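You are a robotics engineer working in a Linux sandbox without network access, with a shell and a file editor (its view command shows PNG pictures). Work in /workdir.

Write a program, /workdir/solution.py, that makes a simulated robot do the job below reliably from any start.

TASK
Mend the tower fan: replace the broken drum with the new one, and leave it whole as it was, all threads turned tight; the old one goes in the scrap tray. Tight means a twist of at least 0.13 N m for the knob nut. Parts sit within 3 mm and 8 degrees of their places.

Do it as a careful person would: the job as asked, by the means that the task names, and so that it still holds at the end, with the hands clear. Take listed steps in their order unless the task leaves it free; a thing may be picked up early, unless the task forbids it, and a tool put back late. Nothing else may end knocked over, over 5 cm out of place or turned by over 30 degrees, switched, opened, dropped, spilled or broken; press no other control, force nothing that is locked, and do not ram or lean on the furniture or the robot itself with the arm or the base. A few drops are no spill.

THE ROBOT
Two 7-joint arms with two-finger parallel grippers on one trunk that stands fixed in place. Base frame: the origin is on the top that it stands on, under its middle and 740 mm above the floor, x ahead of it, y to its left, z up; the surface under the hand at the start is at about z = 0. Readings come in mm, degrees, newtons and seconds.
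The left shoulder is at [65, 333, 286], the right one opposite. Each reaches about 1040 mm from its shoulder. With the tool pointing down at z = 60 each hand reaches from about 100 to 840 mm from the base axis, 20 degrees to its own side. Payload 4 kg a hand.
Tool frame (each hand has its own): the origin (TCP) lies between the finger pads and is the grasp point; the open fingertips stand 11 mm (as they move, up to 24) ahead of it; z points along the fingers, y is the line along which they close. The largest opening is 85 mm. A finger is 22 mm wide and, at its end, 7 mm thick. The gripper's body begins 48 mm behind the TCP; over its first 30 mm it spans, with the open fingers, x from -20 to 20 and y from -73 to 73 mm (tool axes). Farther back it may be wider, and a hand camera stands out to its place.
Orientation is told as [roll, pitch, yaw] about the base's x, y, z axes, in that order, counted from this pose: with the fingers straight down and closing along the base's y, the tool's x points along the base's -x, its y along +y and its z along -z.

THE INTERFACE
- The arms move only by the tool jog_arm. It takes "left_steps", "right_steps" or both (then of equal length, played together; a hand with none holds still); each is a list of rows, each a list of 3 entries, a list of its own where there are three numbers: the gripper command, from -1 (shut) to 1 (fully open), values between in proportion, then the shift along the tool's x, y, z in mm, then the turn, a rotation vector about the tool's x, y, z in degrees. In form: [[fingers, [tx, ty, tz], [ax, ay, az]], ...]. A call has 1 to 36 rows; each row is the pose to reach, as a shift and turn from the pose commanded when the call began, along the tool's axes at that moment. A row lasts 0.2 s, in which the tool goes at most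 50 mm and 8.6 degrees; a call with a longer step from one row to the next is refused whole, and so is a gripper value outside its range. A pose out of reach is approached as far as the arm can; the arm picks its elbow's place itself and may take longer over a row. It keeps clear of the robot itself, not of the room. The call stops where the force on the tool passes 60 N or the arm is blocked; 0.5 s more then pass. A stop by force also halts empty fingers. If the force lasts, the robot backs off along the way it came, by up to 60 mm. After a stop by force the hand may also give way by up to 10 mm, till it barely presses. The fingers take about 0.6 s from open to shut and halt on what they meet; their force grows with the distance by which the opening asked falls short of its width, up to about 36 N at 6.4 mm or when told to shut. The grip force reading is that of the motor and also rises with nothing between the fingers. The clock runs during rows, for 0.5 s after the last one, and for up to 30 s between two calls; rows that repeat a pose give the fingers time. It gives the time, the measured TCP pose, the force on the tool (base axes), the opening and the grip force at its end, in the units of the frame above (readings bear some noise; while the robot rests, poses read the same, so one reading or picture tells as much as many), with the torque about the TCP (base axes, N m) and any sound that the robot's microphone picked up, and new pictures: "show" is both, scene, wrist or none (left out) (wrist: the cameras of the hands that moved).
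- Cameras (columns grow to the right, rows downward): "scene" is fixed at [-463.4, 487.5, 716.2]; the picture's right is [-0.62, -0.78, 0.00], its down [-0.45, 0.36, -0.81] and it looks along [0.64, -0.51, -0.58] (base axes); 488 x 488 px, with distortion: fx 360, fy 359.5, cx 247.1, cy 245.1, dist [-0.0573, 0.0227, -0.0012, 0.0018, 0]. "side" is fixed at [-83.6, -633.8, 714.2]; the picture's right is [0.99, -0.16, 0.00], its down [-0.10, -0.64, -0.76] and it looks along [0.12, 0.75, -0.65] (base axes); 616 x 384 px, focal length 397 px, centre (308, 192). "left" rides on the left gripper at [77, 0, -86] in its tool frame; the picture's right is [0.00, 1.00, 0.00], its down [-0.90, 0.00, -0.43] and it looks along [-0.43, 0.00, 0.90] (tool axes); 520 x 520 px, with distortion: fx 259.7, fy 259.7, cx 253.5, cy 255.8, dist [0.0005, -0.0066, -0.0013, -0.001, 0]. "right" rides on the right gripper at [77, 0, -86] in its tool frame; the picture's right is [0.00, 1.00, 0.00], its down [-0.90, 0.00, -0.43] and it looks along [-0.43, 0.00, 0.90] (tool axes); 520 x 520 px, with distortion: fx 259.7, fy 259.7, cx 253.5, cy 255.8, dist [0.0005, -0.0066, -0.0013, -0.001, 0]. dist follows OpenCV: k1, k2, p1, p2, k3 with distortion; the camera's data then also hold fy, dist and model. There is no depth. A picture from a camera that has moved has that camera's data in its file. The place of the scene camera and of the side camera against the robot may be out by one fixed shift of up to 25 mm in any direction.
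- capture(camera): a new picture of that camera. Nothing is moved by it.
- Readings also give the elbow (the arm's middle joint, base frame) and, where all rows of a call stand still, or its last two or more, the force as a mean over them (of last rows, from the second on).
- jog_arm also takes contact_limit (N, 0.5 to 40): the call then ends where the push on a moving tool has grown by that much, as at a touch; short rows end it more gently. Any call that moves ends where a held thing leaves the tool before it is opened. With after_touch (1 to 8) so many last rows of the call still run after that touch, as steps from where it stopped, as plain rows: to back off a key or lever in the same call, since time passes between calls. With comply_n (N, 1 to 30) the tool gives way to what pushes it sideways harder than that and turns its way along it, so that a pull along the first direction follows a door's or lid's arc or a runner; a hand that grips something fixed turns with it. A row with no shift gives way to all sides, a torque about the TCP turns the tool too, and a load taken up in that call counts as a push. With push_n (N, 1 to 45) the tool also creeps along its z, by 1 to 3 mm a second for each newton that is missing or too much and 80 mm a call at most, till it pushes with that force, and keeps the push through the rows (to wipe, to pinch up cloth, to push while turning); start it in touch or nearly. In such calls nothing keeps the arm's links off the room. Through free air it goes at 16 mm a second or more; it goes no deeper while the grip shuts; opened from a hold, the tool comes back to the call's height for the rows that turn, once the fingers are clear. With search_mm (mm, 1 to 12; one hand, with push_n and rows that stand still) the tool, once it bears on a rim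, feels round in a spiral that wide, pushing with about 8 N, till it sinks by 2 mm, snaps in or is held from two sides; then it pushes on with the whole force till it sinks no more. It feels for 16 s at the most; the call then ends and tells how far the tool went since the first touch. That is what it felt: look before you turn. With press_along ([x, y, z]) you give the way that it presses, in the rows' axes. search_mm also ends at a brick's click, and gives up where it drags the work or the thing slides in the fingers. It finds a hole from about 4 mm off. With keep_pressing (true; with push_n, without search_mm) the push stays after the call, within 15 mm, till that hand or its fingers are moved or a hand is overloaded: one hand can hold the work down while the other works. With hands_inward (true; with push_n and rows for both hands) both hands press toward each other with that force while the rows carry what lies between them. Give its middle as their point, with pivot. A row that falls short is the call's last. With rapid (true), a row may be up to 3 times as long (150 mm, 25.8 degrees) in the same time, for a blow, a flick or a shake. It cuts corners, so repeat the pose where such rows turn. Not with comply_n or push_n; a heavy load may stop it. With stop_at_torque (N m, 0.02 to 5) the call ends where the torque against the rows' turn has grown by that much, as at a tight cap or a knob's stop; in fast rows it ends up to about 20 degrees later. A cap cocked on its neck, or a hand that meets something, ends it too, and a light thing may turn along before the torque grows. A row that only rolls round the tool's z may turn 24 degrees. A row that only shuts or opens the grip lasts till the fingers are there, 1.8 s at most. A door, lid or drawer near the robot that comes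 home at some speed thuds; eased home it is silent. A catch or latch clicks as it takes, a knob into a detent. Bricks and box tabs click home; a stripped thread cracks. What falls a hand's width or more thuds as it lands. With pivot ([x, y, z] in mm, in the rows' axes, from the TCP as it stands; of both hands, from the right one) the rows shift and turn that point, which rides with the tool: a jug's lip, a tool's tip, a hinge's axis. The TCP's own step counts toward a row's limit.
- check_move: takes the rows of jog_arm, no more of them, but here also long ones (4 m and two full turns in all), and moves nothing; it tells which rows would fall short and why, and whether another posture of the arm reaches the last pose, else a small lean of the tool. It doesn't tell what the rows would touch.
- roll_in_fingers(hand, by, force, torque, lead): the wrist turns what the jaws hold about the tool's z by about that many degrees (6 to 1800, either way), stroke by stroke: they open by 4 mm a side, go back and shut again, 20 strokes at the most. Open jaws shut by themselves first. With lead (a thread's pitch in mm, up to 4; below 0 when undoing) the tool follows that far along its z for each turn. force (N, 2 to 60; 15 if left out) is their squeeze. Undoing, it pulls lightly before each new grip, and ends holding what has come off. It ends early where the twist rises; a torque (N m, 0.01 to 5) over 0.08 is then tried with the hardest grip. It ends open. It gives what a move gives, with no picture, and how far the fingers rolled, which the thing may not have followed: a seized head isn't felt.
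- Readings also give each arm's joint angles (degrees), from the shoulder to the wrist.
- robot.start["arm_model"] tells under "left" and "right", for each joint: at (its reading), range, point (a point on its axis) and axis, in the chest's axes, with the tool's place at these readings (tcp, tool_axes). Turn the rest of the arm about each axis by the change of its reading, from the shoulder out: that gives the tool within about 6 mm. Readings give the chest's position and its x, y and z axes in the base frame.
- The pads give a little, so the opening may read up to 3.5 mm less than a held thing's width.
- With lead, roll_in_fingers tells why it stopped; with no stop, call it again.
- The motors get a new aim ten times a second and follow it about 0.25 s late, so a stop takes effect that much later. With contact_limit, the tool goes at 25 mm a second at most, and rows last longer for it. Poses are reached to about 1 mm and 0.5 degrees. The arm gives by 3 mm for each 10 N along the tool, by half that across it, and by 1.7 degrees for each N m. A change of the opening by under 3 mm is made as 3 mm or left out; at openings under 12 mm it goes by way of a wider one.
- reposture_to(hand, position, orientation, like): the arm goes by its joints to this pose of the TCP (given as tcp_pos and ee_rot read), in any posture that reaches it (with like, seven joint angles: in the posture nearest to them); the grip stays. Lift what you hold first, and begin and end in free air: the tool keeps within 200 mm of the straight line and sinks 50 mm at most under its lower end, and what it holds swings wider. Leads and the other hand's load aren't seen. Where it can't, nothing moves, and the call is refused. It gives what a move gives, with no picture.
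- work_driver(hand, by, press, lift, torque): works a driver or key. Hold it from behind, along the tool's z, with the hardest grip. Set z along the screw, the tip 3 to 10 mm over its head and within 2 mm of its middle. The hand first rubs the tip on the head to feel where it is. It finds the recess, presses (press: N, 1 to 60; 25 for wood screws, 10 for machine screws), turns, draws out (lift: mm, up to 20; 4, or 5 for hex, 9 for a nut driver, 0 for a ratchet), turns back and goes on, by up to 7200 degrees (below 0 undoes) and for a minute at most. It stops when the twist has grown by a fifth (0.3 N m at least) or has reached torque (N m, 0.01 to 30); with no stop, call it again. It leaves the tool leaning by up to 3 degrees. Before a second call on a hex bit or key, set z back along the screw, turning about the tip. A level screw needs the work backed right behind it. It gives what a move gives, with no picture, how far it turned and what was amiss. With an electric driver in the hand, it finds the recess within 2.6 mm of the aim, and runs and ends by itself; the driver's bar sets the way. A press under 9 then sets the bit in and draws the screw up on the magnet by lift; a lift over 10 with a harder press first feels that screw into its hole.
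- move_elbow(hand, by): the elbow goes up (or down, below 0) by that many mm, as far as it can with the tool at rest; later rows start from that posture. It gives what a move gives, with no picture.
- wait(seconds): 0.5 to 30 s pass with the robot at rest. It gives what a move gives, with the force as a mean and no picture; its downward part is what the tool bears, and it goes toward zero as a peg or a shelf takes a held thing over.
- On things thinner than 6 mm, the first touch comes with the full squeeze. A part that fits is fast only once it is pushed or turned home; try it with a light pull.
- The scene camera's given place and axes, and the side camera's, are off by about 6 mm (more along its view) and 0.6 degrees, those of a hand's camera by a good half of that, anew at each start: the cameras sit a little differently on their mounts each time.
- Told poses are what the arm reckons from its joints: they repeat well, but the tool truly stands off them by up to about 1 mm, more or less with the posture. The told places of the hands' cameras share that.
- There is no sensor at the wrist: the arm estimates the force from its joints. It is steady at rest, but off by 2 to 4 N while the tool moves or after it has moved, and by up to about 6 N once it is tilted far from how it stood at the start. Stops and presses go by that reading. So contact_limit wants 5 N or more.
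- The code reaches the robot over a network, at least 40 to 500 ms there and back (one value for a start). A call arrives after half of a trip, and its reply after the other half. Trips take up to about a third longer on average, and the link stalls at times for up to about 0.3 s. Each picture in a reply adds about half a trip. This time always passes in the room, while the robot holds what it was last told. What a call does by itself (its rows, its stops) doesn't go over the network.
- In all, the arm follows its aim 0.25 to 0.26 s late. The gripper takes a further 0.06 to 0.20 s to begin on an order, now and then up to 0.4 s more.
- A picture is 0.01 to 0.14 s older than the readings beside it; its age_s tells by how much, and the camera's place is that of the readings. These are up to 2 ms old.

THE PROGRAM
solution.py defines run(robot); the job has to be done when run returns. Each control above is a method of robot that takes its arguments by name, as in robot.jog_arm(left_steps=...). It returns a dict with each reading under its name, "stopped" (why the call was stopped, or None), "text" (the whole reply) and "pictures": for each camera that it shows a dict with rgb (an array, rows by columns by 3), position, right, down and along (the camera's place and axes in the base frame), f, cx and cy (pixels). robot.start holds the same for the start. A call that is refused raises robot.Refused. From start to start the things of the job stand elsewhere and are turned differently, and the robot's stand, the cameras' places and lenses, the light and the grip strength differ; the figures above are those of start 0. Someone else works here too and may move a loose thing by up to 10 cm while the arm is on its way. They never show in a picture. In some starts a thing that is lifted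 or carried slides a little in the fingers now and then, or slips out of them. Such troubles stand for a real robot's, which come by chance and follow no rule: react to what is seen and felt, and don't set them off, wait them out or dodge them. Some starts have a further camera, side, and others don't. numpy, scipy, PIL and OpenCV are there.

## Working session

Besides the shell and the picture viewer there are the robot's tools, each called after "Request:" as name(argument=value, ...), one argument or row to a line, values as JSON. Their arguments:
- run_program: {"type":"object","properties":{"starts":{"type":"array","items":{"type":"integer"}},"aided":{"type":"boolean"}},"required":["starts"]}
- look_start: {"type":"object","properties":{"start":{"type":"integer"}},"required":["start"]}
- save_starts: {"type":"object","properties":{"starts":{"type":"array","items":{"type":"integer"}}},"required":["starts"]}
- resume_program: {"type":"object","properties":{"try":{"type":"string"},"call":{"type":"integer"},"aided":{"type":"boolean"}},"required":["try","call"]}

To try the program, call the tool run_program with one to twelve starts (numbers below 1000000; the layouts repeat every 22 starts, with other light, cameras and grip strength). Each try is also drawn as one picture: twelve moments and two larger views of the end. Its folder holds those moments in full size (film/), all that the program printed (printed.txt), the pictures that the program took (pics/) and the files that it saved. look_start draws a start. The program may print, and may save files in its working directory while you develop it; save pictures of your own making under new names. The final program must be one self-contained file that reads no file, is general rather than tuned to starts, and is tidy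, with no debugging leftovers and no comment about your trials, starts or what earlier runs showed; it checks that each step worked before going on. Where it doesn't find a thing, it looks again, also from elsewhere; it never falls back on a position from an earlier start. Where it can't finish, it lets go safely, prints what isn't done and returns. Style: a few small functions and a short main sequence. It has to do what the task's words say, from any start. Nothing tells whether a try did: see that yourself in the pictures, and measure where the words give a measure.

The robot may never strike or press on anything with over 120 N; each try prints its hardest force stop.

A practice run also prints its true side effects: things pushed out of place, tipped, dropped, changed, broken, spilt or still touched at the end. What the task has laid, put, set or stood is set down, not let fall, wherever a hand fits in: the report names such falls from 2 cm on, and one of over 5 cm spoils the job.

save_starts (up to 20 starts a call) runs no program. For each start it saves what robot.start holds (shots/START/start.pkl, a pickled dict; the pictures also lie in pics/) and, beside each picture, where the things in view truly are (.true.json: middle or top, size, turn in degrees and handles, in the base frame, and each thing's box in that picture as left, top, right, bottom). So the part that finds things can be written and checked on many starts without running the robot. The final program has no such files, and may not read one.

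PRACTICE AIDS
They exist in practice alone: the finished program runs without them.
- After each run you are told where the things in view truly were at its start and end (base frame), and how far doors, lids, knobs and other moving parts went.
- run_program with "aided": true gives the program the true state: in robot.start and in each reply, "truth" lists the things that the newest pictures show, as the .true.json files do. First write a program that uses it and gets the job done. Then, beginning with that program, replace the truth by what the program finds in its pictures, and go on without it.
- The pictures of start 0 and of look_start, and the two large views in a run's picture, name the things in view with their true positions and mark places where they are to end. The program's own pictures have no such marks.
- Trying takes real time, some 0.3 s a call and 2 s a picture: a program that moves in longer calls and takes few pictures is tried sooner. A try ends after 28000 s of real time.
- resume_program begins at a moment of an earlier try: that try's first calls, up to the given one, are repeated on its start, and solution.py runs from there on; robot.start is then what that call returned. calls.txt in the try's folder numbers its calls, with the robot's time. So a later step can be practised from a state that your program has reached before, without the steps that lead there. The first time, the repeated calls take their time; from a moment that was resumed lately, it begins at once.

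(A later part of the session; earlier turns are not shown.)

View /workdir/pics/m.png

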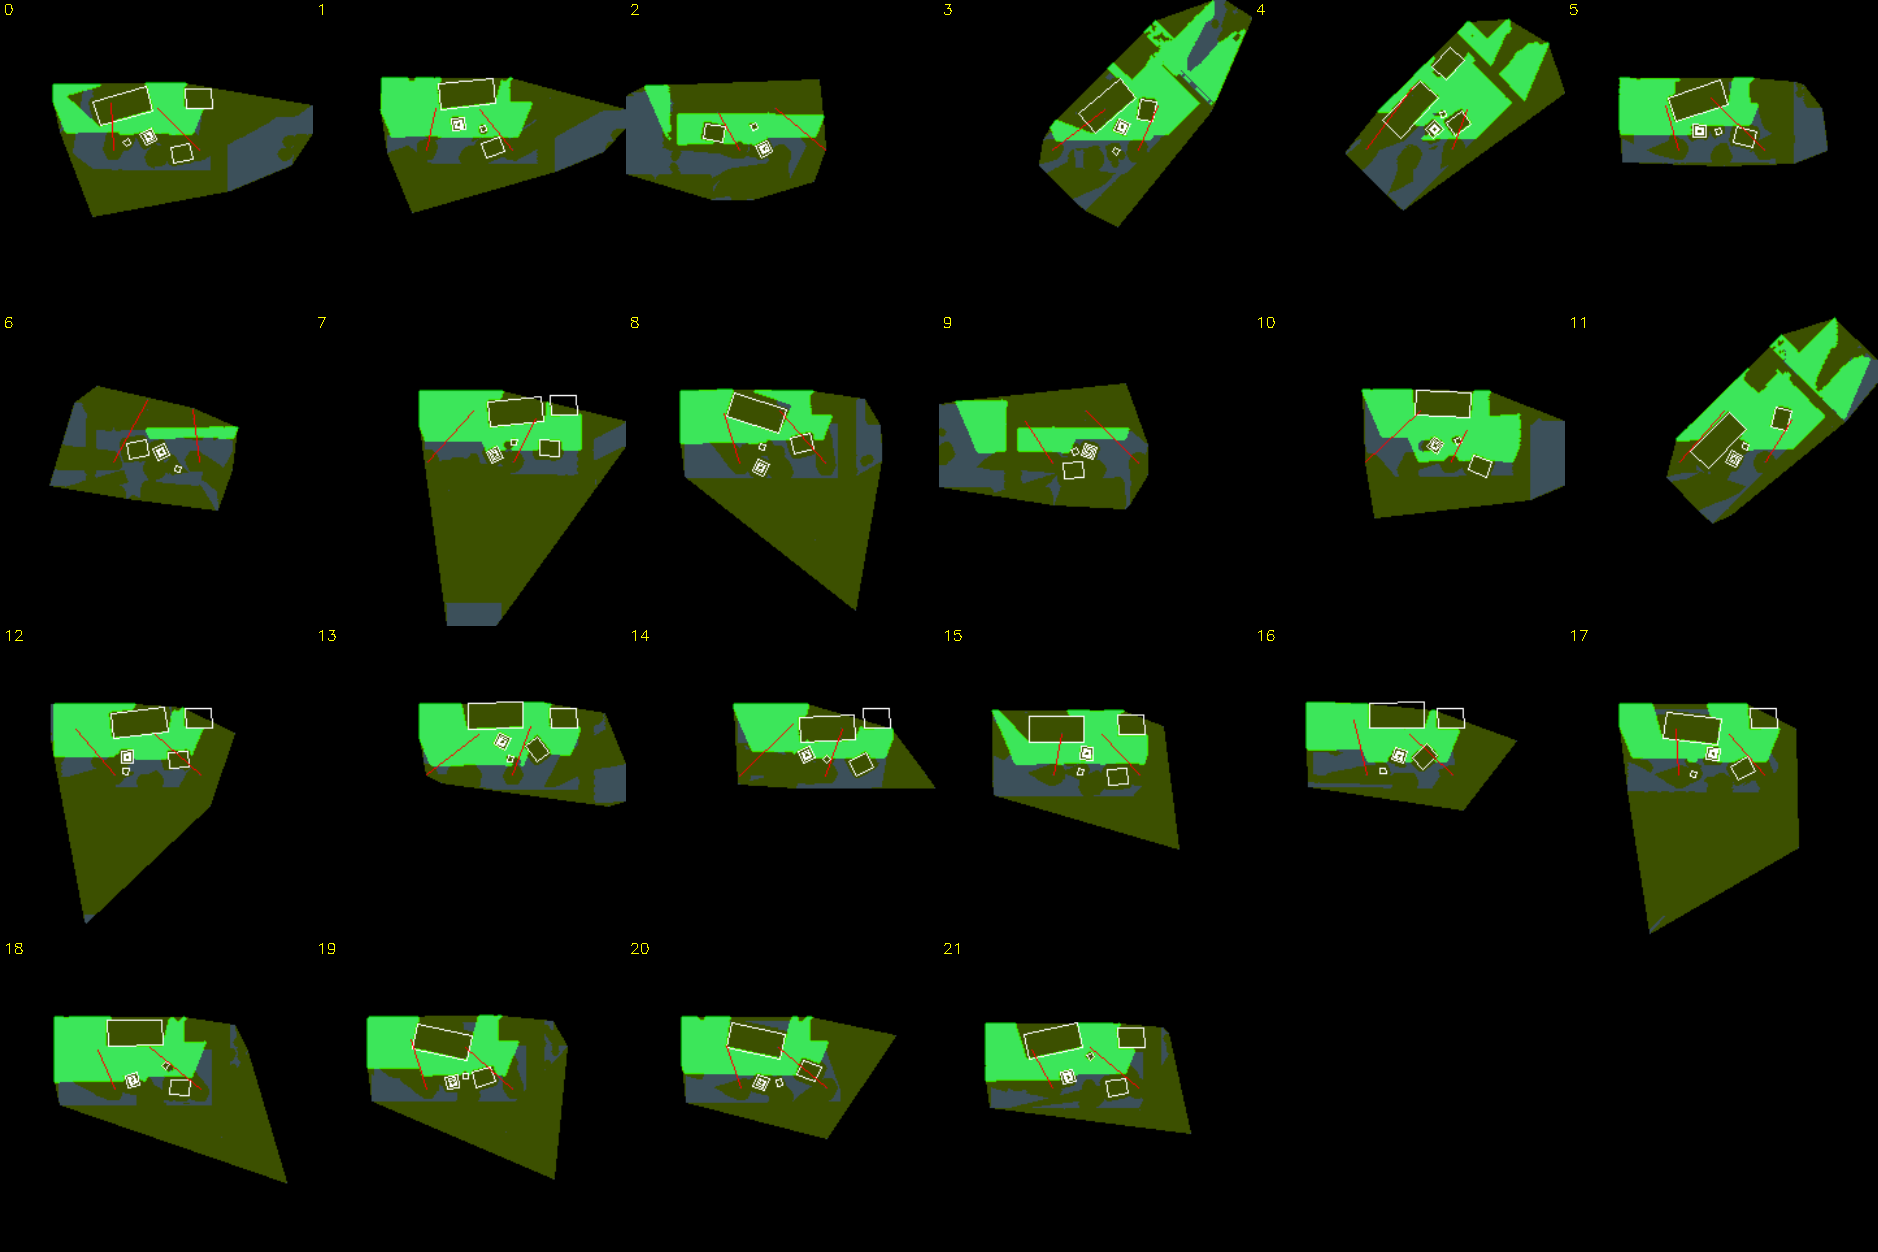

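```bash
cd /workdir; cat dev/build.sh; cat dev/src/a_see.py
```

```text
#!/bin/bash
# build.sh [final] [extra.py]
cd /workdir; cat dev/src/a_see.py dev/src/b_move.py dev/src/c_job.py > dev/sol.py
if [ "$1" == final ]; then cp dev/sol.py solution.py; else
{ cat dev/sol.py; [ -n "$1" ] && cat $1; echo; echo "_STEPS='find get_ready stand_by approach lift_out hold_over set_down fit_on bring unscrew tighten relay recover'.split()"; cat dev/wrap.py; } > solution.py; fi
python3 -m py_compile solution.py && wc -l dev/sol.py
"""Mend the tower fan: take it apart, swap the broken drum for the new one, and put it together.

Lengths are in mm and angles in degrees. A pose is a 4 x 4 matrix in the base frame.
"""
import cv2
import numpy as np
from numpy.linalg import inv, norm
from scipy.optimize import least_squares
from scipy.spatial.transform import Rotation

OUTLINE = 120       # points sought along an outline
ROD_TOP = 148       # height of the tip of the fan's rod
UPPER_ARM, FOREARM, WRIST = 420.8, 314.3, 309.5
BLOCKED = 100       # the cost from which a pose is impossible
HOVER = 70          # from how far back the hand looks at what it is about to take


class Trouble(Exception):
    """A step did not work."""


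# ---------------------------------------------------------------- geometry

def frame(pos=(0, 0, 0), yaw=0.0, pitch=0.0):
    """Pose(s) at pos whose x axis is raised by pitch and then turned about the vertical by yaw."""
    x, y, z, a, b = np.broadcast_arrays(*np.moveaxis(np.asarray(pos, float), -1, 0),
                                        np.radians(yaw), np.radians(pitch))
    ca, sa, cb, sb, o = np.cos(a), np.sin(a), np.cos(b), np.sin(b), 0 * a
    cells = [ca * cb, -sa, -ca * sb, x, sa * cb, ca, -sa * sb, y, sb, o, cb, z, o, o, o, o + 1]
    return np.stack(cells, -1).reshape(x.shape + (4, 4))


def tool(pos, heading, pitch=0.0):
    """Tool pose(s), fingers down: the camera stands out toward heading, and pitch raises it."""
    return frame(pos, heading, pitch) @ np.diag([1.0, -1.0, -1.0, 1.0])


def nudge(step):
    """The pose of a shift and a rotation vector."""
    pose = frame(step[:3])
    pose[:3, :3] = Rotation.from_rotvec(step[3:], degrees=True).as_matrix()
    return pose


def raised(pose, height):
    return frame((0, 0, height)) @ pose


def carried(pose, points):
    """Points given in the frame of the pose(s), in the base frame."""
    return points @ np.swapaxes(pose[..., :3, :3], -1, -2) + pose[..., None, :3, 3]


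def bearing(vector):
    return np.degrees(np.arctan2(vector[..., 1], vector[..., 0]))


def wrap(angle):
    return (angle + 180) % 360 - 180


def apart(a, b):
    """How far apart two poses are, seen from above."""
    return norm(a[..., :2, 3] - b[..., :2, 3], axis=-1)


def lattice(centre, reach, step):
    """Points on a level grid round centre."""
    line = np.arange(-(reach // step), reach // step + 1) * step
    x, y = (v.ravel() for v in np.meshgrid(line, line))
    return (np.c_[x, y, 0 * x] + centre)[np.hypot(x, y) <= reach]


def lathe(profile, box=(0, 0)):
    """Points on rings of (radius, height); box moves the four quarters apart to a rounded box."""
    a = np.radians(np.arange(3.75, 360, 7.5))
    rim = np.c_[np.cos(a), np.sin(a)]
    return np.vstack([np.c_[r * rim + np.sign(rim) * box, 0 * a + z] for r, z in profile])


class Thing:
    """A convex thing with its origin in the middle of its underside."""

    def __init__(self, name, colour, profile, box=(0, 0), bore=None, seat=None, grip=None):
        self.name, self.colour = name, colour
        self.points = lathe(profile, box)
        self.radius, self.height = norm(self.points[:, :2], axis=1).max(), self.points[:, 2].max()
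        self.round = not any(box)
        self.bore = bore and lathe([(bore, self.height)])   # the rim of the hole in its top
        self.seat = seat                                    # its height in the fan
        self.grip = grip                                    # the TCP's height over its origin
        self.pose = None


# ---------------------------------------------------------------- pictures

def colour_masks(rgb):
    """Colour classes, judged against the green of the bench so that the light doesn't matter."""
    rgb = rgb + 4
    r, g, b = np.moveaxis(rgb, -1, 0)
    greenish = (g > 1.25 * r) & (g > 1.03 * b) & (g > 25)
    bench = np.median(rgb[greenish], 0) if greenish.mean() > 0.02 else np.float32([52, 96, 76])
    r, light, b = np.moveaxis(np.log(rgb / bench), -1, 0)
    red = r - light
    blue = b - light - red / 2
    grey = (red > 0.33) & (abs(blue) < 0.2)
    masks = {"green": (red < 0.33) & (abs(blue) < 0.11),
             "white": grey & (light > -0.25), "dark": grey & (light < 0.15),
             "teal": (red < 0.33) & (blue > 0.13) & (blue < 0.48),
             "blue": (red < 0.45) & (blue > 0.48), "red": red > 1.15,
             "brown": (red < 1.15) & (blue < -0.35)}
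    return {name: mask.astype(np.float32) for name, mask in masks.items()}


class View:
    """A picture with its camera; mount is the correction of the camera's told place."""

    def __init__(self, picture, mount=None):
        self.picture, self.mount = picture, np.eye(4) if mount is None else mount
        self.rgb = cv2.GaussianBlur(np.float32(picture["rgb"]), (0, 0), 0.85)
        self.masks = colour_masks(self.rgb)
        self.told = frame(picture["position"])
        self.told[:3, :3] = np.c_[picture["right"], picture["down"], picture["along"]]

    def project(self, points, step=np.eye(4)):
        """Pixels of base-frame points; step is a further change of the mount."""
        p, to_camera = self.picture, inv(self.told @ self.mount @ step)
        seen = points @ to_camera[:3, :3].T + to_camera[:3, 3]
        x, y = np.moveaxis(np.clip(seen[..., :2] / np.maximum(seen[..., 2:], 1), -1.6, 1.6), -1, 0)
        k1, k2, p1, p2, k3 = p.get("dist", np.zeros(5))
        r2 = x * x + y * y
        gain = 1 + r2 * (k1 + r2 * (k2 + r2 * k3))
        u = x * gain + 2 * p1 * x * y + p2 * (r2 + 2 * x * x)
        v = y * gain + 2 * p2 * x * y + p1 * (r2 + 2 * y * y)
        return np.stack([p["f"] * u + p["cx"], p.get("fy", p["f"]) * v + p["cy"]], -1)

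    def shows(self, colour, pixels):
        """How far each pixel of a table of pixels has the colour (0 outside the picture)."""
        return cv2.remap(self.masks[colour], np.float32(pixels), None, cv2.INTER_LINEAR)

    def match(self, thing, poses, play=0.25):
        """For each pose: the thing's colour inside its outline less that just outside."""
        pixels = self.project(carried(poses, thing.points[::3]))
        middle = (pixels.max(1, keepdims=True) + pixels.min(1, keepdims=True)) / 2
        a = np.radians(np.arange(10, 370, 45))
        corners = (pixels @ np.array([np.cos(a), np.sin(a)])).argmax(1)
        rim = np.take_along_axis(pixels, corners[..., None], 1) - middle
        rim = np.concatenate([rim, (rim + np.roll(rim, 1, 1)) / 2], 1)
        inside, outside = (self.shows(thing.colour, middle + k * rim) for k in (1 - play, 1 + play))
        return (inside - outside).mean(1)

    def edges(self, points, colour, pose, reach, hole, step):
        """Seek the outline of the points within reach pixels of where the pose puts it.

        Gives the outline's points, and its normals and pixels, where an edge was found.
        """
        pixels = self.project(carried(pose, points), step)
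        hull = cv2.convexHull(np.float32(pixels), returnPoints=False)[:, 0]
        hull = np.r_[hull, hull[0]]
        run = np.r_[0, np.cumsum(norm(np.diff(pixels[hull], axis=0), axis=1))]
        stops = np.linspace(0, run[-1], int(np.clip(run[-1], 20, OUTLINE)), endpoint=False)
        points = np.stack([np.interp(stops, run, c) for c in points[hull].T], 1)
        at = self.project(carried(pose, points), step)
        normal = (np.roll(at, -1, 0) - np.roll(at, 1, 0))[:, ::-1] * ((-1, 1) if hole else (1, -1))
        normal /= norm(normal, axis=1, keepdims=True) + 1e-9
        steps = np.arange(-reach - 2.5, reach + 2.6, 0.5)
        lines = np.float32(at[:, None] + steps[:, None] * normal[:, None])
        rgb = cv2.remap(self.rgb, lines, None, cv2.INTER_CUBIC, borderMode=cv2.BORDER_REPLICATE)
        change = rgb[:, :-4] - rgb[:, 4:]
        contrast = np.maximum(change.mean(2), 0) if hole else norm(change, axis=2)
        before, here, after = contrast[:, 2:-4], contrast[:, 3:-3], contrast[:, 4:-2]
        own = self.shows(colour, lines)
        score = here * (here > before) * (here >= after) * own[:, :-10] * (1 - 0.7 * own[:, 10:])
        best = np.arange(len(at)), score.argmax(1)
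        fine = (before - after)[best] / np.minimum((before - 2 * here + after)[best], -1e-3) / 4
        at = at + (steps[5:-5][best[1]] + fine)[:, None] * normal
        found = score[best] > 5
        return points[found], normal[found], at[found]


def fit(views, things, poses, slack, mount_slack=(0,) * 6):
    """Fit the things' poses to their outlines, each within its slack (three shifts, three turns).

    With mount_slack the views' common mount is fitted too. Gives the poses and, for each thing,
    the share of its outline that was found.
    """
    slack = np.array([mount_slack, *slack], float)
    outlines = [(i, t.points, False) for i, t in enumerate(things)]
    outlines += [(i, t.bore, True) for i, t in enumerate(things) if t.bore is not None]

    def unpack(x):
        steps = np.zeros(slack.shape)
        steps[slack > 0] = x * slack[slack > 0]
        return nudge(steps[0]), [pose @ nudge(step) for pose, step in zip(poses, steps[1:])]

    def misses(x):
        mount, now = unpack(x)
        return [(normal * (view.project(carried(now[i], points), mount) - at)).sum(1)
                for i, view, points, normal, at in found]

    x = np.zeros((slack > 0).sum())
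    for reach in (12, 6, 3, 2):
        mount, now = unpack(x)
        found = [(i, view, *view.edges(points, things[i].colour, now[i], reach, hole, mount))
                 for i, points, hole in outlines if reach < 12 or not hole for view in views]
        x = least_squares(lambda x: np.concatenate(misses(x) + [x]), x,
                          loss="cauchy", f_scale=reach / 4, max_nfev=15).x
    shares = np.reshape([(abs(m) < 1).sum() / OUTLINE for m in misses(x)], (len(outlines), -1))
    mount, now = unpack(x)
    views[0].mount[:] = views[0].mount @ mount
    return now, shares.mean(1)[:len(things)]


def louvre_turn(view, pose):
    """By how much the sleeve is turned from pose, judged by its louvres and slots."""
    facing = bearing(carried(inv(pose), view.told[None, :3, 3])[0])
    angles = facing + np.arange(-54, 55)
    a, z = np.meshgrid(np.radians(angles), np.arange(40, 92, 4))
    pixels = view.project(carried(pose, np.stack([29 * np.cos(a), 29 * np.sin(a), z], -1)))
    teal = view.shows("teal", pixels).mean(0)
    light = cv2.remap(view.rgb[..., 1], np.float32(pixels), None, cv2.INTER_LINEAR).mean(0)
    turns = np.arange(-180, 180)
    off = abs(wrap(angles - turns[:, None]))
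    slots = np.where(off > 126, 0.72 - 0.25 * np.cos((off - 128.5) / 10.7 * 2 * np.pi), 1)
    expected = np.where(off < 47, 0.45, slots)
    light = light * (expected.mean(1, keepdims=True) / light.mean())
    return turns[((teal - (off < 47)) ** 2 + (light - expected) ** 2).mean(1).argmin()]


def button_turn(view, pose):
    """By how many degrees the foot is turned from pose; None if its buttons don't show."""
    turns = np.array([0, 90, 180, -90])
    row = np.array([(37, y, 22.5) for y in (-13, 0, 13, -6.5, 6.5, -26, 26)])
    teal = view.shows("teal", view.project(carried(pose @ frame(yaw=turns), row)))
    score = teal[:, :3].sum(1) - teal[:, 3:].sum(1)
    return turns[score.argmax()] if score.max() > 1.4 else None
```

```bash
cd /workdir; cat dev/src/b_move.py
```

```text
# ---------------------------------------------------------------- the bench

def disc(cells):
    return cv2.getStructuringElement(cv2.MORPH_ELLIPSE, (cells, cells))


def depth_in(mask):
    """How far each 10 mm cell lies inside the mask (below 0: outside)."""
    inner, outer = (cv2.distanceTransform(np.uint8(m), cv2.DIST_L2, 5) for m in (mask, ~mask))
    return 10 * np.clip(inner - outer, -100, 100)


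class Bench:
    """What the pictures have shown of the bench top and of the room, in 10 mm cells."""

    def __init__(self, indoors):
        line = np.arange(-1200, 1201, 10)
        self.cells = np.stack(np.meshgrid(line, line, [0]), -1)[:, :, 0]
        self.bare = np.zeros(self.cells.shape[:2], bool)
        self.indoors = np.zeros_like(self.bare)
        self.indoors[self.index(np.array(indoors))] = True

    def index(self, points):
        cell = np.clip(np.round(points[..., :2] / 10).astype(int) + 120, 0, 240)
        return cell[..., 1], cell[..., 0]

    def add(self, view, exact):
        """Note the green in a view. Only a hand's camera is exact enough to call a cell bare."""
        green = np.uint8(view.shows("green", view.project(self.cells)) > 0.8)
        _, patches, stats, _ = cv2.connectedComponentsWithStats(cv2.morphologyEx(green, cv2.MORPH_OPEN, disc(3)))
        green = (patches > 0) & (stats[patches, cv2.CC_STAT_AREA] > 150)
        self.bare |= green & exact
        self.indoors |= cv2.erode(np.uint8(green), disc(3 if exact else 7)) > 0
        hull = cv2.convexHull(cv2.findNonZero(np.uint8(self.indoors)))
        self.room = depth_in(cv2.fillConvexPoly(np.zeros(green.shape, np.uint8), hull, 1) > 0)

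    def open_ground(self, posts):
        """Distance from what is neither bare bench nor one of the known posts."""
        unknown = np.uint8(~self.bare)
        for x, y, radius, _ in posts:
            cv2.circle(unknown, (round(x / 10) + 120, round(y / 10) + 120), round(radius / 10) + 2, 0, -1)
        return depth_in(cv2.morphologyEx(unknown, cv2.MORPH_OPEN, disc(7)) == 0)


# ---------------------------------------------------------------- the arms

class Arm:
    """One arm with its gripper and camera."""

    def __init__(self, robot, name):
        self.robot, self.name = robot, name
        base = robot.start["arm_model"][name]["point"][0]
        self.shoulder = np.add(robot.start["chest position"], (base[0], base[1], 0))
        self.mount = np.eye(4)          # correction of the camera's told place
        self.opening = 85               # what the fingers are told
        self.held = self.in_hand = None
        self.read(robot.start)

    def read(self, reply):
        def own(key):
            return np.array(reply[f"{self.name}_{key}"])

        turn = Rotation.from_euler("xyz", own("ee_rot"), degrees=True).as_rotvec(degrees=True)
        self.pose = nudge(np.r_[own("tcp_pos"), turn]) @ tool((0, 0, 0), 180)
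        self.elbow, self.joints, self.width = own("elbow"), own("joint angles"), own("width")
        self.force, self.torque = own("force"), own("wrist_torque")
        return reply["stopped"]

    def rows(self, poses):
        steps = inv(self.pose) @ poses
        turns = Rotation.from_matrix(steps[:, :3, :3]).as_rotvec(degrees=True)
        return [self.row(step[:3, 3], turn) for step, turn in zip(steps, turns)]

    def row(self, shift=(0, 0, 0), turn=(0, 0, 0)):
        return [self.opening / 42.5 - 1, [float(v) for v in shift], [float(v) for v in turn]]

    def jog(self, rows, **options):
        """Run the rows; gives why they were stopped, if they were."""
        return self.read(self.robot.jog_arm(**{f"{self.name}_steps": rows}, show="none", **options))

    def reaches(self, poses):
        reply = self.robot.check_move(**{f"{self.name}_steps": self.rows(poses)})
        return "fall short" not in reply["text"]

    def line(self, target, stride=30, **options):
        """Go straight to the target."""
        _, shift, turn = self.rows(target[None])[0]
        count = int(max(norm(shift) / stride, norm(turn) / 8)) + 1
        shares = np.linspace(0, 1, min(count, 36) + 1)[1:, None]
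        return self.jog([self.row(*both) for both in zip(shares * shift, shares * turn)], **options)

    def settle(self, target, within=0.5):
        """Go to a target close by, and take out what the servos leave."""
        for _ in range(3):
            if norm(self.pose[:3, 3] - target[:3, 3]) < within:
                break
            self.line(target)

    def grip(self, opening):
        self.opening = min(opening, 85)
        return self.jog([self.row()])

    def roll_rows(self, angle, stride=13, rise=0.0):
        """Rows that turn the upright tool counterclockwise, seen from above."""
        shares = np.linspace(0, 1, int(abs(angle) / stride) + 2)[1:]
        return [self.row((0, 0, -rise), (0, 0, -angle * share)) for share in shares]

    def raise_elbow(self):
        self.read(self.robot.move_elbow(hand=self.name, by=250))

    def polar(self, pose):
        """Azimuth and distance from the shoulder, height, heading against the azimuth, pitch."""
        out = pose[:3, 3] - self.shoulder
        heading = bearing(pose[:3, 1]) + 90 - bearing(out)
        pitch = np.degrees(np.arctan2(pose[2, 0], -pose[2, 2]))
        return np.array([bearing(out), norm(out[:2]), pose[2, 3], wrap(heading), pitch])

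    def from_polar(self, values):
        azimuth, distance, z, heading, pitch = np.moveaxis(values, -1, 0)
        a = np.radians(azimuth)
        pos = np.stack([self.shoulder[0] + distance * np.cos(a), self.shoulder[1] + distance * np.sin(a), z], -1)
        return tool(pos, azimuth + heading, pitch)

    def posture(self, poses):
        """With the elbow up: its place, the upper arm's lean, and the play left in the joints."""
        wrist = poses[..., :3, 3] - WRIST * poses[..., :3, 2]
        span = wrist - self.shoulder
        reach, level = norm(span, axis=-1), norm(span[..., :2], axis=-1)
        spread = (UPPER_ARM ** 2 + reach ** 2 - FOREARM ** 2) / (2 * UPPER_ARM * reach)
        lean = np.arctan2(level, span[..., 2]) - np.arccos(np.clip(spread, -1, 1))
        upper = np.stack([span[..., 0] / level * np.sin(lean), span[..., 1] / level * np.sin(lean), np.cos(lean)], -1)
        elbow = self.shoulder + UPPER_ARM * upper
        forearm = ((wrist - elbow)[..., None, :] @ poses[..., :3, :3])[..., 0, :] / FOREARM
        bend = np.degrees(np.arccos(np.clip(forearm[..., 2], -1, 1)))
        play = [(reach - 252) / 2, (726 - reach) / 2, 113 - bend, bend - 15, 168 - abs(bearing(forearm))]
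        return elbow, np.degrees(lean), np.min(play, 0)

    def spheres(self, poses, opening, elbow):
        """Centres and radii of spheres that cover the arm and what it holds."""
        finger = (opening / 2 + 4, 8, 13), (opening / 2 + 6, -14, 15), (opening / 4 + 32, -42, 22), (54, -80, 20)
        hand = [(0, side * y, z, r) for y, z, r in finger for side in (-1, 1)]
        hand += [(84, 0, -95, 23), (-45, 0, -98, 27), (58, 25, -158, 22), (58, -25, -158, 22)]
        if self.held:
            radius, height = self.held.radius, self.held.height
            levels = np.linspace(0.7 * radius, height, 3) if height > 40 else [height]
            hand += [(*(self.in_hand @ (0, 0, z, 1))[:3], radius) for z in levels]
        hand = np.array(hand + [(0, 0, z, 44) for z in (-105, -155, -205, -255)] + [(0, 0, -WRIST, 55)])
        centres = carried(poses, hand[:, :3])
        wrist, elbow = centres[..., -1:, :], elbow[..., None, :]
        shares = np.array([[0.25], [0.5], [0.75]])
        links = [wrist + shares * (elbow - wrist), elbow, elbow + shares[:2] * (self.shoulder - elbow)]
        return np.concatenate([centres] + links, -2), np.r_[hand[:, 3], 48, 48, 48, 60, 50, 50]


def shortfall(value, margin):
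    return np.clip(1 - value / margin, 0, 3) ** 2


def barrier(value, margin):
    """A cost that grows as the value falls under the margin, and blocks once it is below 0."""
    return 4 * shortfall(value, margin) + (value < 0) * (BLOCKED - value)


def gaps(centres, radii, others, other_radii):
    """The least gap between each set of spheres and the other spheres."""
    squares = (centres ** 2).sum(-1)[..., None] + (others ** 2).sum(-1) - 2 * centres @ others.T
    return ((np.sqrt(abs(squares)) - other_radii).min(-1) - radii).min(-1)


class Room:
    """Both arms, what stands round them, and the moves that keep clear of it."""

    def __init__(self, robot, things):
        self.robot, self.things = robot, things
        self.arms = [Arm(robot, "left"), Arm(robot, "right")]
        self.chance = np.random.default_rng(0)
        pictures = robot.start["pictures"]
        self.fixed_cameras = [name for name in pictures if name not in ("left", "right")]
        known = [p["position"] for p in pictures.values()] + [arm.shoulder for arm in self.arms]
        self.bench = Bench(known + [arm.pose[:3, 3] for arm in self.arms])
        self.first_views = [self.note(name, picture) for name, picture in pictures.items()]

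    def note(self, camera, picture):
        mounts = {arm.name: arm.mount for arm in self.arms}
        view = View(picture, mounts.get(camera))
        self.bench.add(view, camera in mounts)
        return view

    def look(self, camera):
        return self.note(camera, self.robot.capture(camera=camera)["pictures"][camera])

    def other(self, arm):
        return self.arms[arm is self.arms[0]]

    def posts(self, skip=()):
        """Upright cylinders (x, y, radius, top) round the robot's stand and the things."""
        posts = [(0, 0, 52, 45), (42, 0, 36, 105), (-15, 0, 36, 105), (-78, 0, 38, 115)]
        posts += [(*arm.shoulder[:2], 48, 300) for arm in self.arms]
        for thing in self.things:
            if thing.pose is not None and thing not in skip:
                points = carried(thing.pose, thing.points)
                middle = points[:, :2].mean(0)
                posts.append((*middle, norm(points[:, :2] - middle, axis=1).max(), points[:, 2].max()))
                if thing.name == "fan":
                    posts.append((*middle, 5, ROD_TOP))
        return np.array(posts)

    def cost(self, arm, poses, opening, skip=(), other_stays=False):
        """How tight and awkward each tool pose is."""
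        elbow, lean, play = arm.posture(poses)
        centres, radii = arm.spheres(poses, opening, elbow)
        z, cells = centres[..., 2], self.bench.index(centres)

        posts = self.posts([*skip, arm.held])
        beside = np.hypot(centres[..., :1] - posts[:, 0], centres[..., 1:2] - posts[:, 1]) - posts[:, 2]
        above = z[..., None] - posts[:, 3]
        to_post = np.hypot(np.maximum(beside, 0), np.maximum(above, 0)) + np.minimum(np.maximum(beside, above), 0)
        other = self.other(arm)
        body = [(-0.25 * h + 20, 0, h, 26) for h in range(120, 900, 40)]
        body += [(*a.shoulder, 70) for a in self.arms] + [(*other.shoulder[:2], h, 50) for h in (350, 410)]
        if other_stays:
            body += list(np.column_stack(other.spheres(other.pose, other.width, other.elbow)) + (0, 0, 0, 15))
        body = np.array(body)
        gap = np.minimum((to_post.min(-1) - radii).min(-1), gaps(centres, radii, body[:, :3], body[:, 3]))
        gap = np.minimum(gap, (z - radii)[..., 4:].min(-1) + 15)

        ground = self.bench.open_ground(self.posts())[cells]
        sheer = np.maximum(ground, z - 275) - radii
        sloped = np.maximum(sheer, (z - 70 + 1.7 * ground) / 2 - radii)
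        wall = (self.bench.room[cells] - radii)[..., :-3]
        return (barrier(gap - 3, 35) + barrier(play, 10) + shortfall(lean, 12) + 4 * shortfall(wall.min(-1), 30)
                + shortfall(sheer.min(-1), 40) + 3 * shortfall(sloped.min(-1), 30))

    def route(self, arm, target):
        """Poses, one a row, along the best of many paths by way of two points."""
        start, end = arm.polar(arm.pose), arm.polar(target)
        rolled = arm.joints[6] * (-1 if arm.name == "left" else 1)
        start[3] = rolled + wrap(start[3] - rolled)

        def trace(vias, count):
            corners = np.concatenate([0 * vias[:, :1] + start, vias, 0 * vias[:, :1] + end], 1)
            shares = np.linspace(0, 1, count, endpoint=False)[:, None]
            values = corners[:, :3, None] + shares * np.diff(corners, axis=1)[:, :, None]
            values = np.concatenate([values.reshape(len(vias), -1, 5), corners[:, 3:]], 1)
            poses = arm.from_polar(values)
            shift = norm(np.diff(poses[..., :3, 3], axis=1), axis=-1)
            turn = np.hypot(np.diff(values[..., 0] + values[..., 3]), np.diff(values[..., 4]))
            return poses, np.maximum(shift / 36, turn / 7.5)

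        shares = np.sort(self.chance.uniform(-0.3, 1.3, (120, 2, 5)).clip(0, 1), 1)
        shares[0] = [[1 / 3], [2 / 3]]
        vias = start + shares * (end - start)
        vias[30:, :, 1:3] += self.chance.uniform((-40, 0), (120, 220), (90, 1, 2))
        for spread in (1, 0.6, 0.3, 0):
            poses, rows = trace(vias, 9)
            costs = self.cost(arm, poses, max(arm.width, arm.opening), other_stays=True)
            best = (((costs[:, 1:] + costs[:, :-1]) / 2 + 1) * rows).sum(1).argmin()
            if spread:
                vias = vias[best] + spread * self.chance.normal(0, (10, 35, 45, 25, 8), (50, 2, 5)) * (np.arange(50) > 0)[:, None, None]
        poses, rows = trace(vias[best, None], 150)
        done = np.r_[0, np.cumsum(rows[0])]
        picks = np.searchsorted(done, np.linspace(0, done[-1], int(done[-1]) + 2)[1:-1])
        return np.concatenate([poses[0, picks], poses[0, -1:]])

    def travel(self, arm, target, then=()):
        """Go to the target through free air, if the poses in then can be reached from it."""
        for attempt in range(4):
            poses = self.route(arm, target)
            costs = self.cost(arm, np.array([arm.pose, *poses]), max(arm.width, arm.opening), other_stays=True)
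            sparse = poses[::-1][::len(poses) // 12 + 1][::-1]
            if costs.max() < max(BLOCKED, costs[0] + 5) and arm.reaches(np.array([*sparse, *then])):
                break
            if attempt == 1:
                arm.raise_elbow()
        else:
            raise Trouble(f"the {arm.name} hand finds no way")
        for leg in np.array_split(poses, (len(poses) + 21) // 22):
            stopped = arm.jog(arm.rows(leg))
            if stopped or norm(arm.pose[:3, 3] - leg[-1, :3, 3]) > 15:
                raise Trouble(f"the {arm.name} hand was held up: {stopped}")
        elbow, lean, _ = arm.posture(arm.pose)
        if norm(elbow - arm.elbow) > 70 and lean * np.sign(arm.joints[1]) > 6:
            arm.raise_elbow()

    def go(self, arm, target, then=()):
        """Travel, after the other arm has made way."""
        other, start, end = self.other(arm), arm.polar(arm.pose), arm.polar(target)
        poses = np.array([*arm.from_polar(np.linspace(start, end, 6)), *then])
        centres, radii = arm.spheres(poses, 85, arm.posture(poses)[0])
        swept = centres.reshape(-1, 3), np.tile(radii, len(poses))
        if gaps(*other.spheres(other.pose, other.width, other.elbow), *swept) < 50:
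            self.stand_by(other, swept)
        self.travel(arm, target, then)

    def stand_by(self, arm, swept=None):
        """Take the arm to the nearest easy pose up in the air, away from the swept spheres."""
        now = arm.polar(arm.pose)
        choices = np.stack(np.meshgrid(np.arange(-130, 131, 10), (380, 440), (320, 390),
                                       (-135, -90, 0, 90, 135), 0), -1).reshape(-1, 5)
        poses = arm.from_polar(choices)
        cost = self.cost(arm, poses, arm.width, other_stays=True) + abs(choices - now) @ (0.02, 0.002, 0.002, 0.003, 0)
        if swept:
            centres, radii = arm.spheres(poses, arm.width, arm.posture(poses)[0])
            cost += 12 * shortfall(gaps(centres, radii, *swept), 130)
        if norm(poses[cost.argmin(), :3, 3] - arm.pose[:3, 3]) > 10:
            self.travel(arm, poses[cost.argmin()])

    def get_ready(self, arm):
        """Bring the elbow up without taking the shoulder over to its other side."""
        if norm(arm.posture(arm.pose)[0] - arm.elbow) > 50:
            now = arm.polar(arm.pose)
            poses = arm.from_polar(now + np.arange(-150, 151, 10)[:, None] * (0, 1, 0, 0, 0))
            sided = shortfall(arm.posture(poses)[1] * np.sign(arm.joints[1]), 9)
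            wall = shortfall(self.bench.room[self.bench.index(poses[:, :3, 3])] - 80, 40) * (np.arange(31) > 15)
            arm.line(poses[(sided + 3 * wall + apart(poses, arm.pose) / 1000).argmin()])
            arm.raise_elbow()
```

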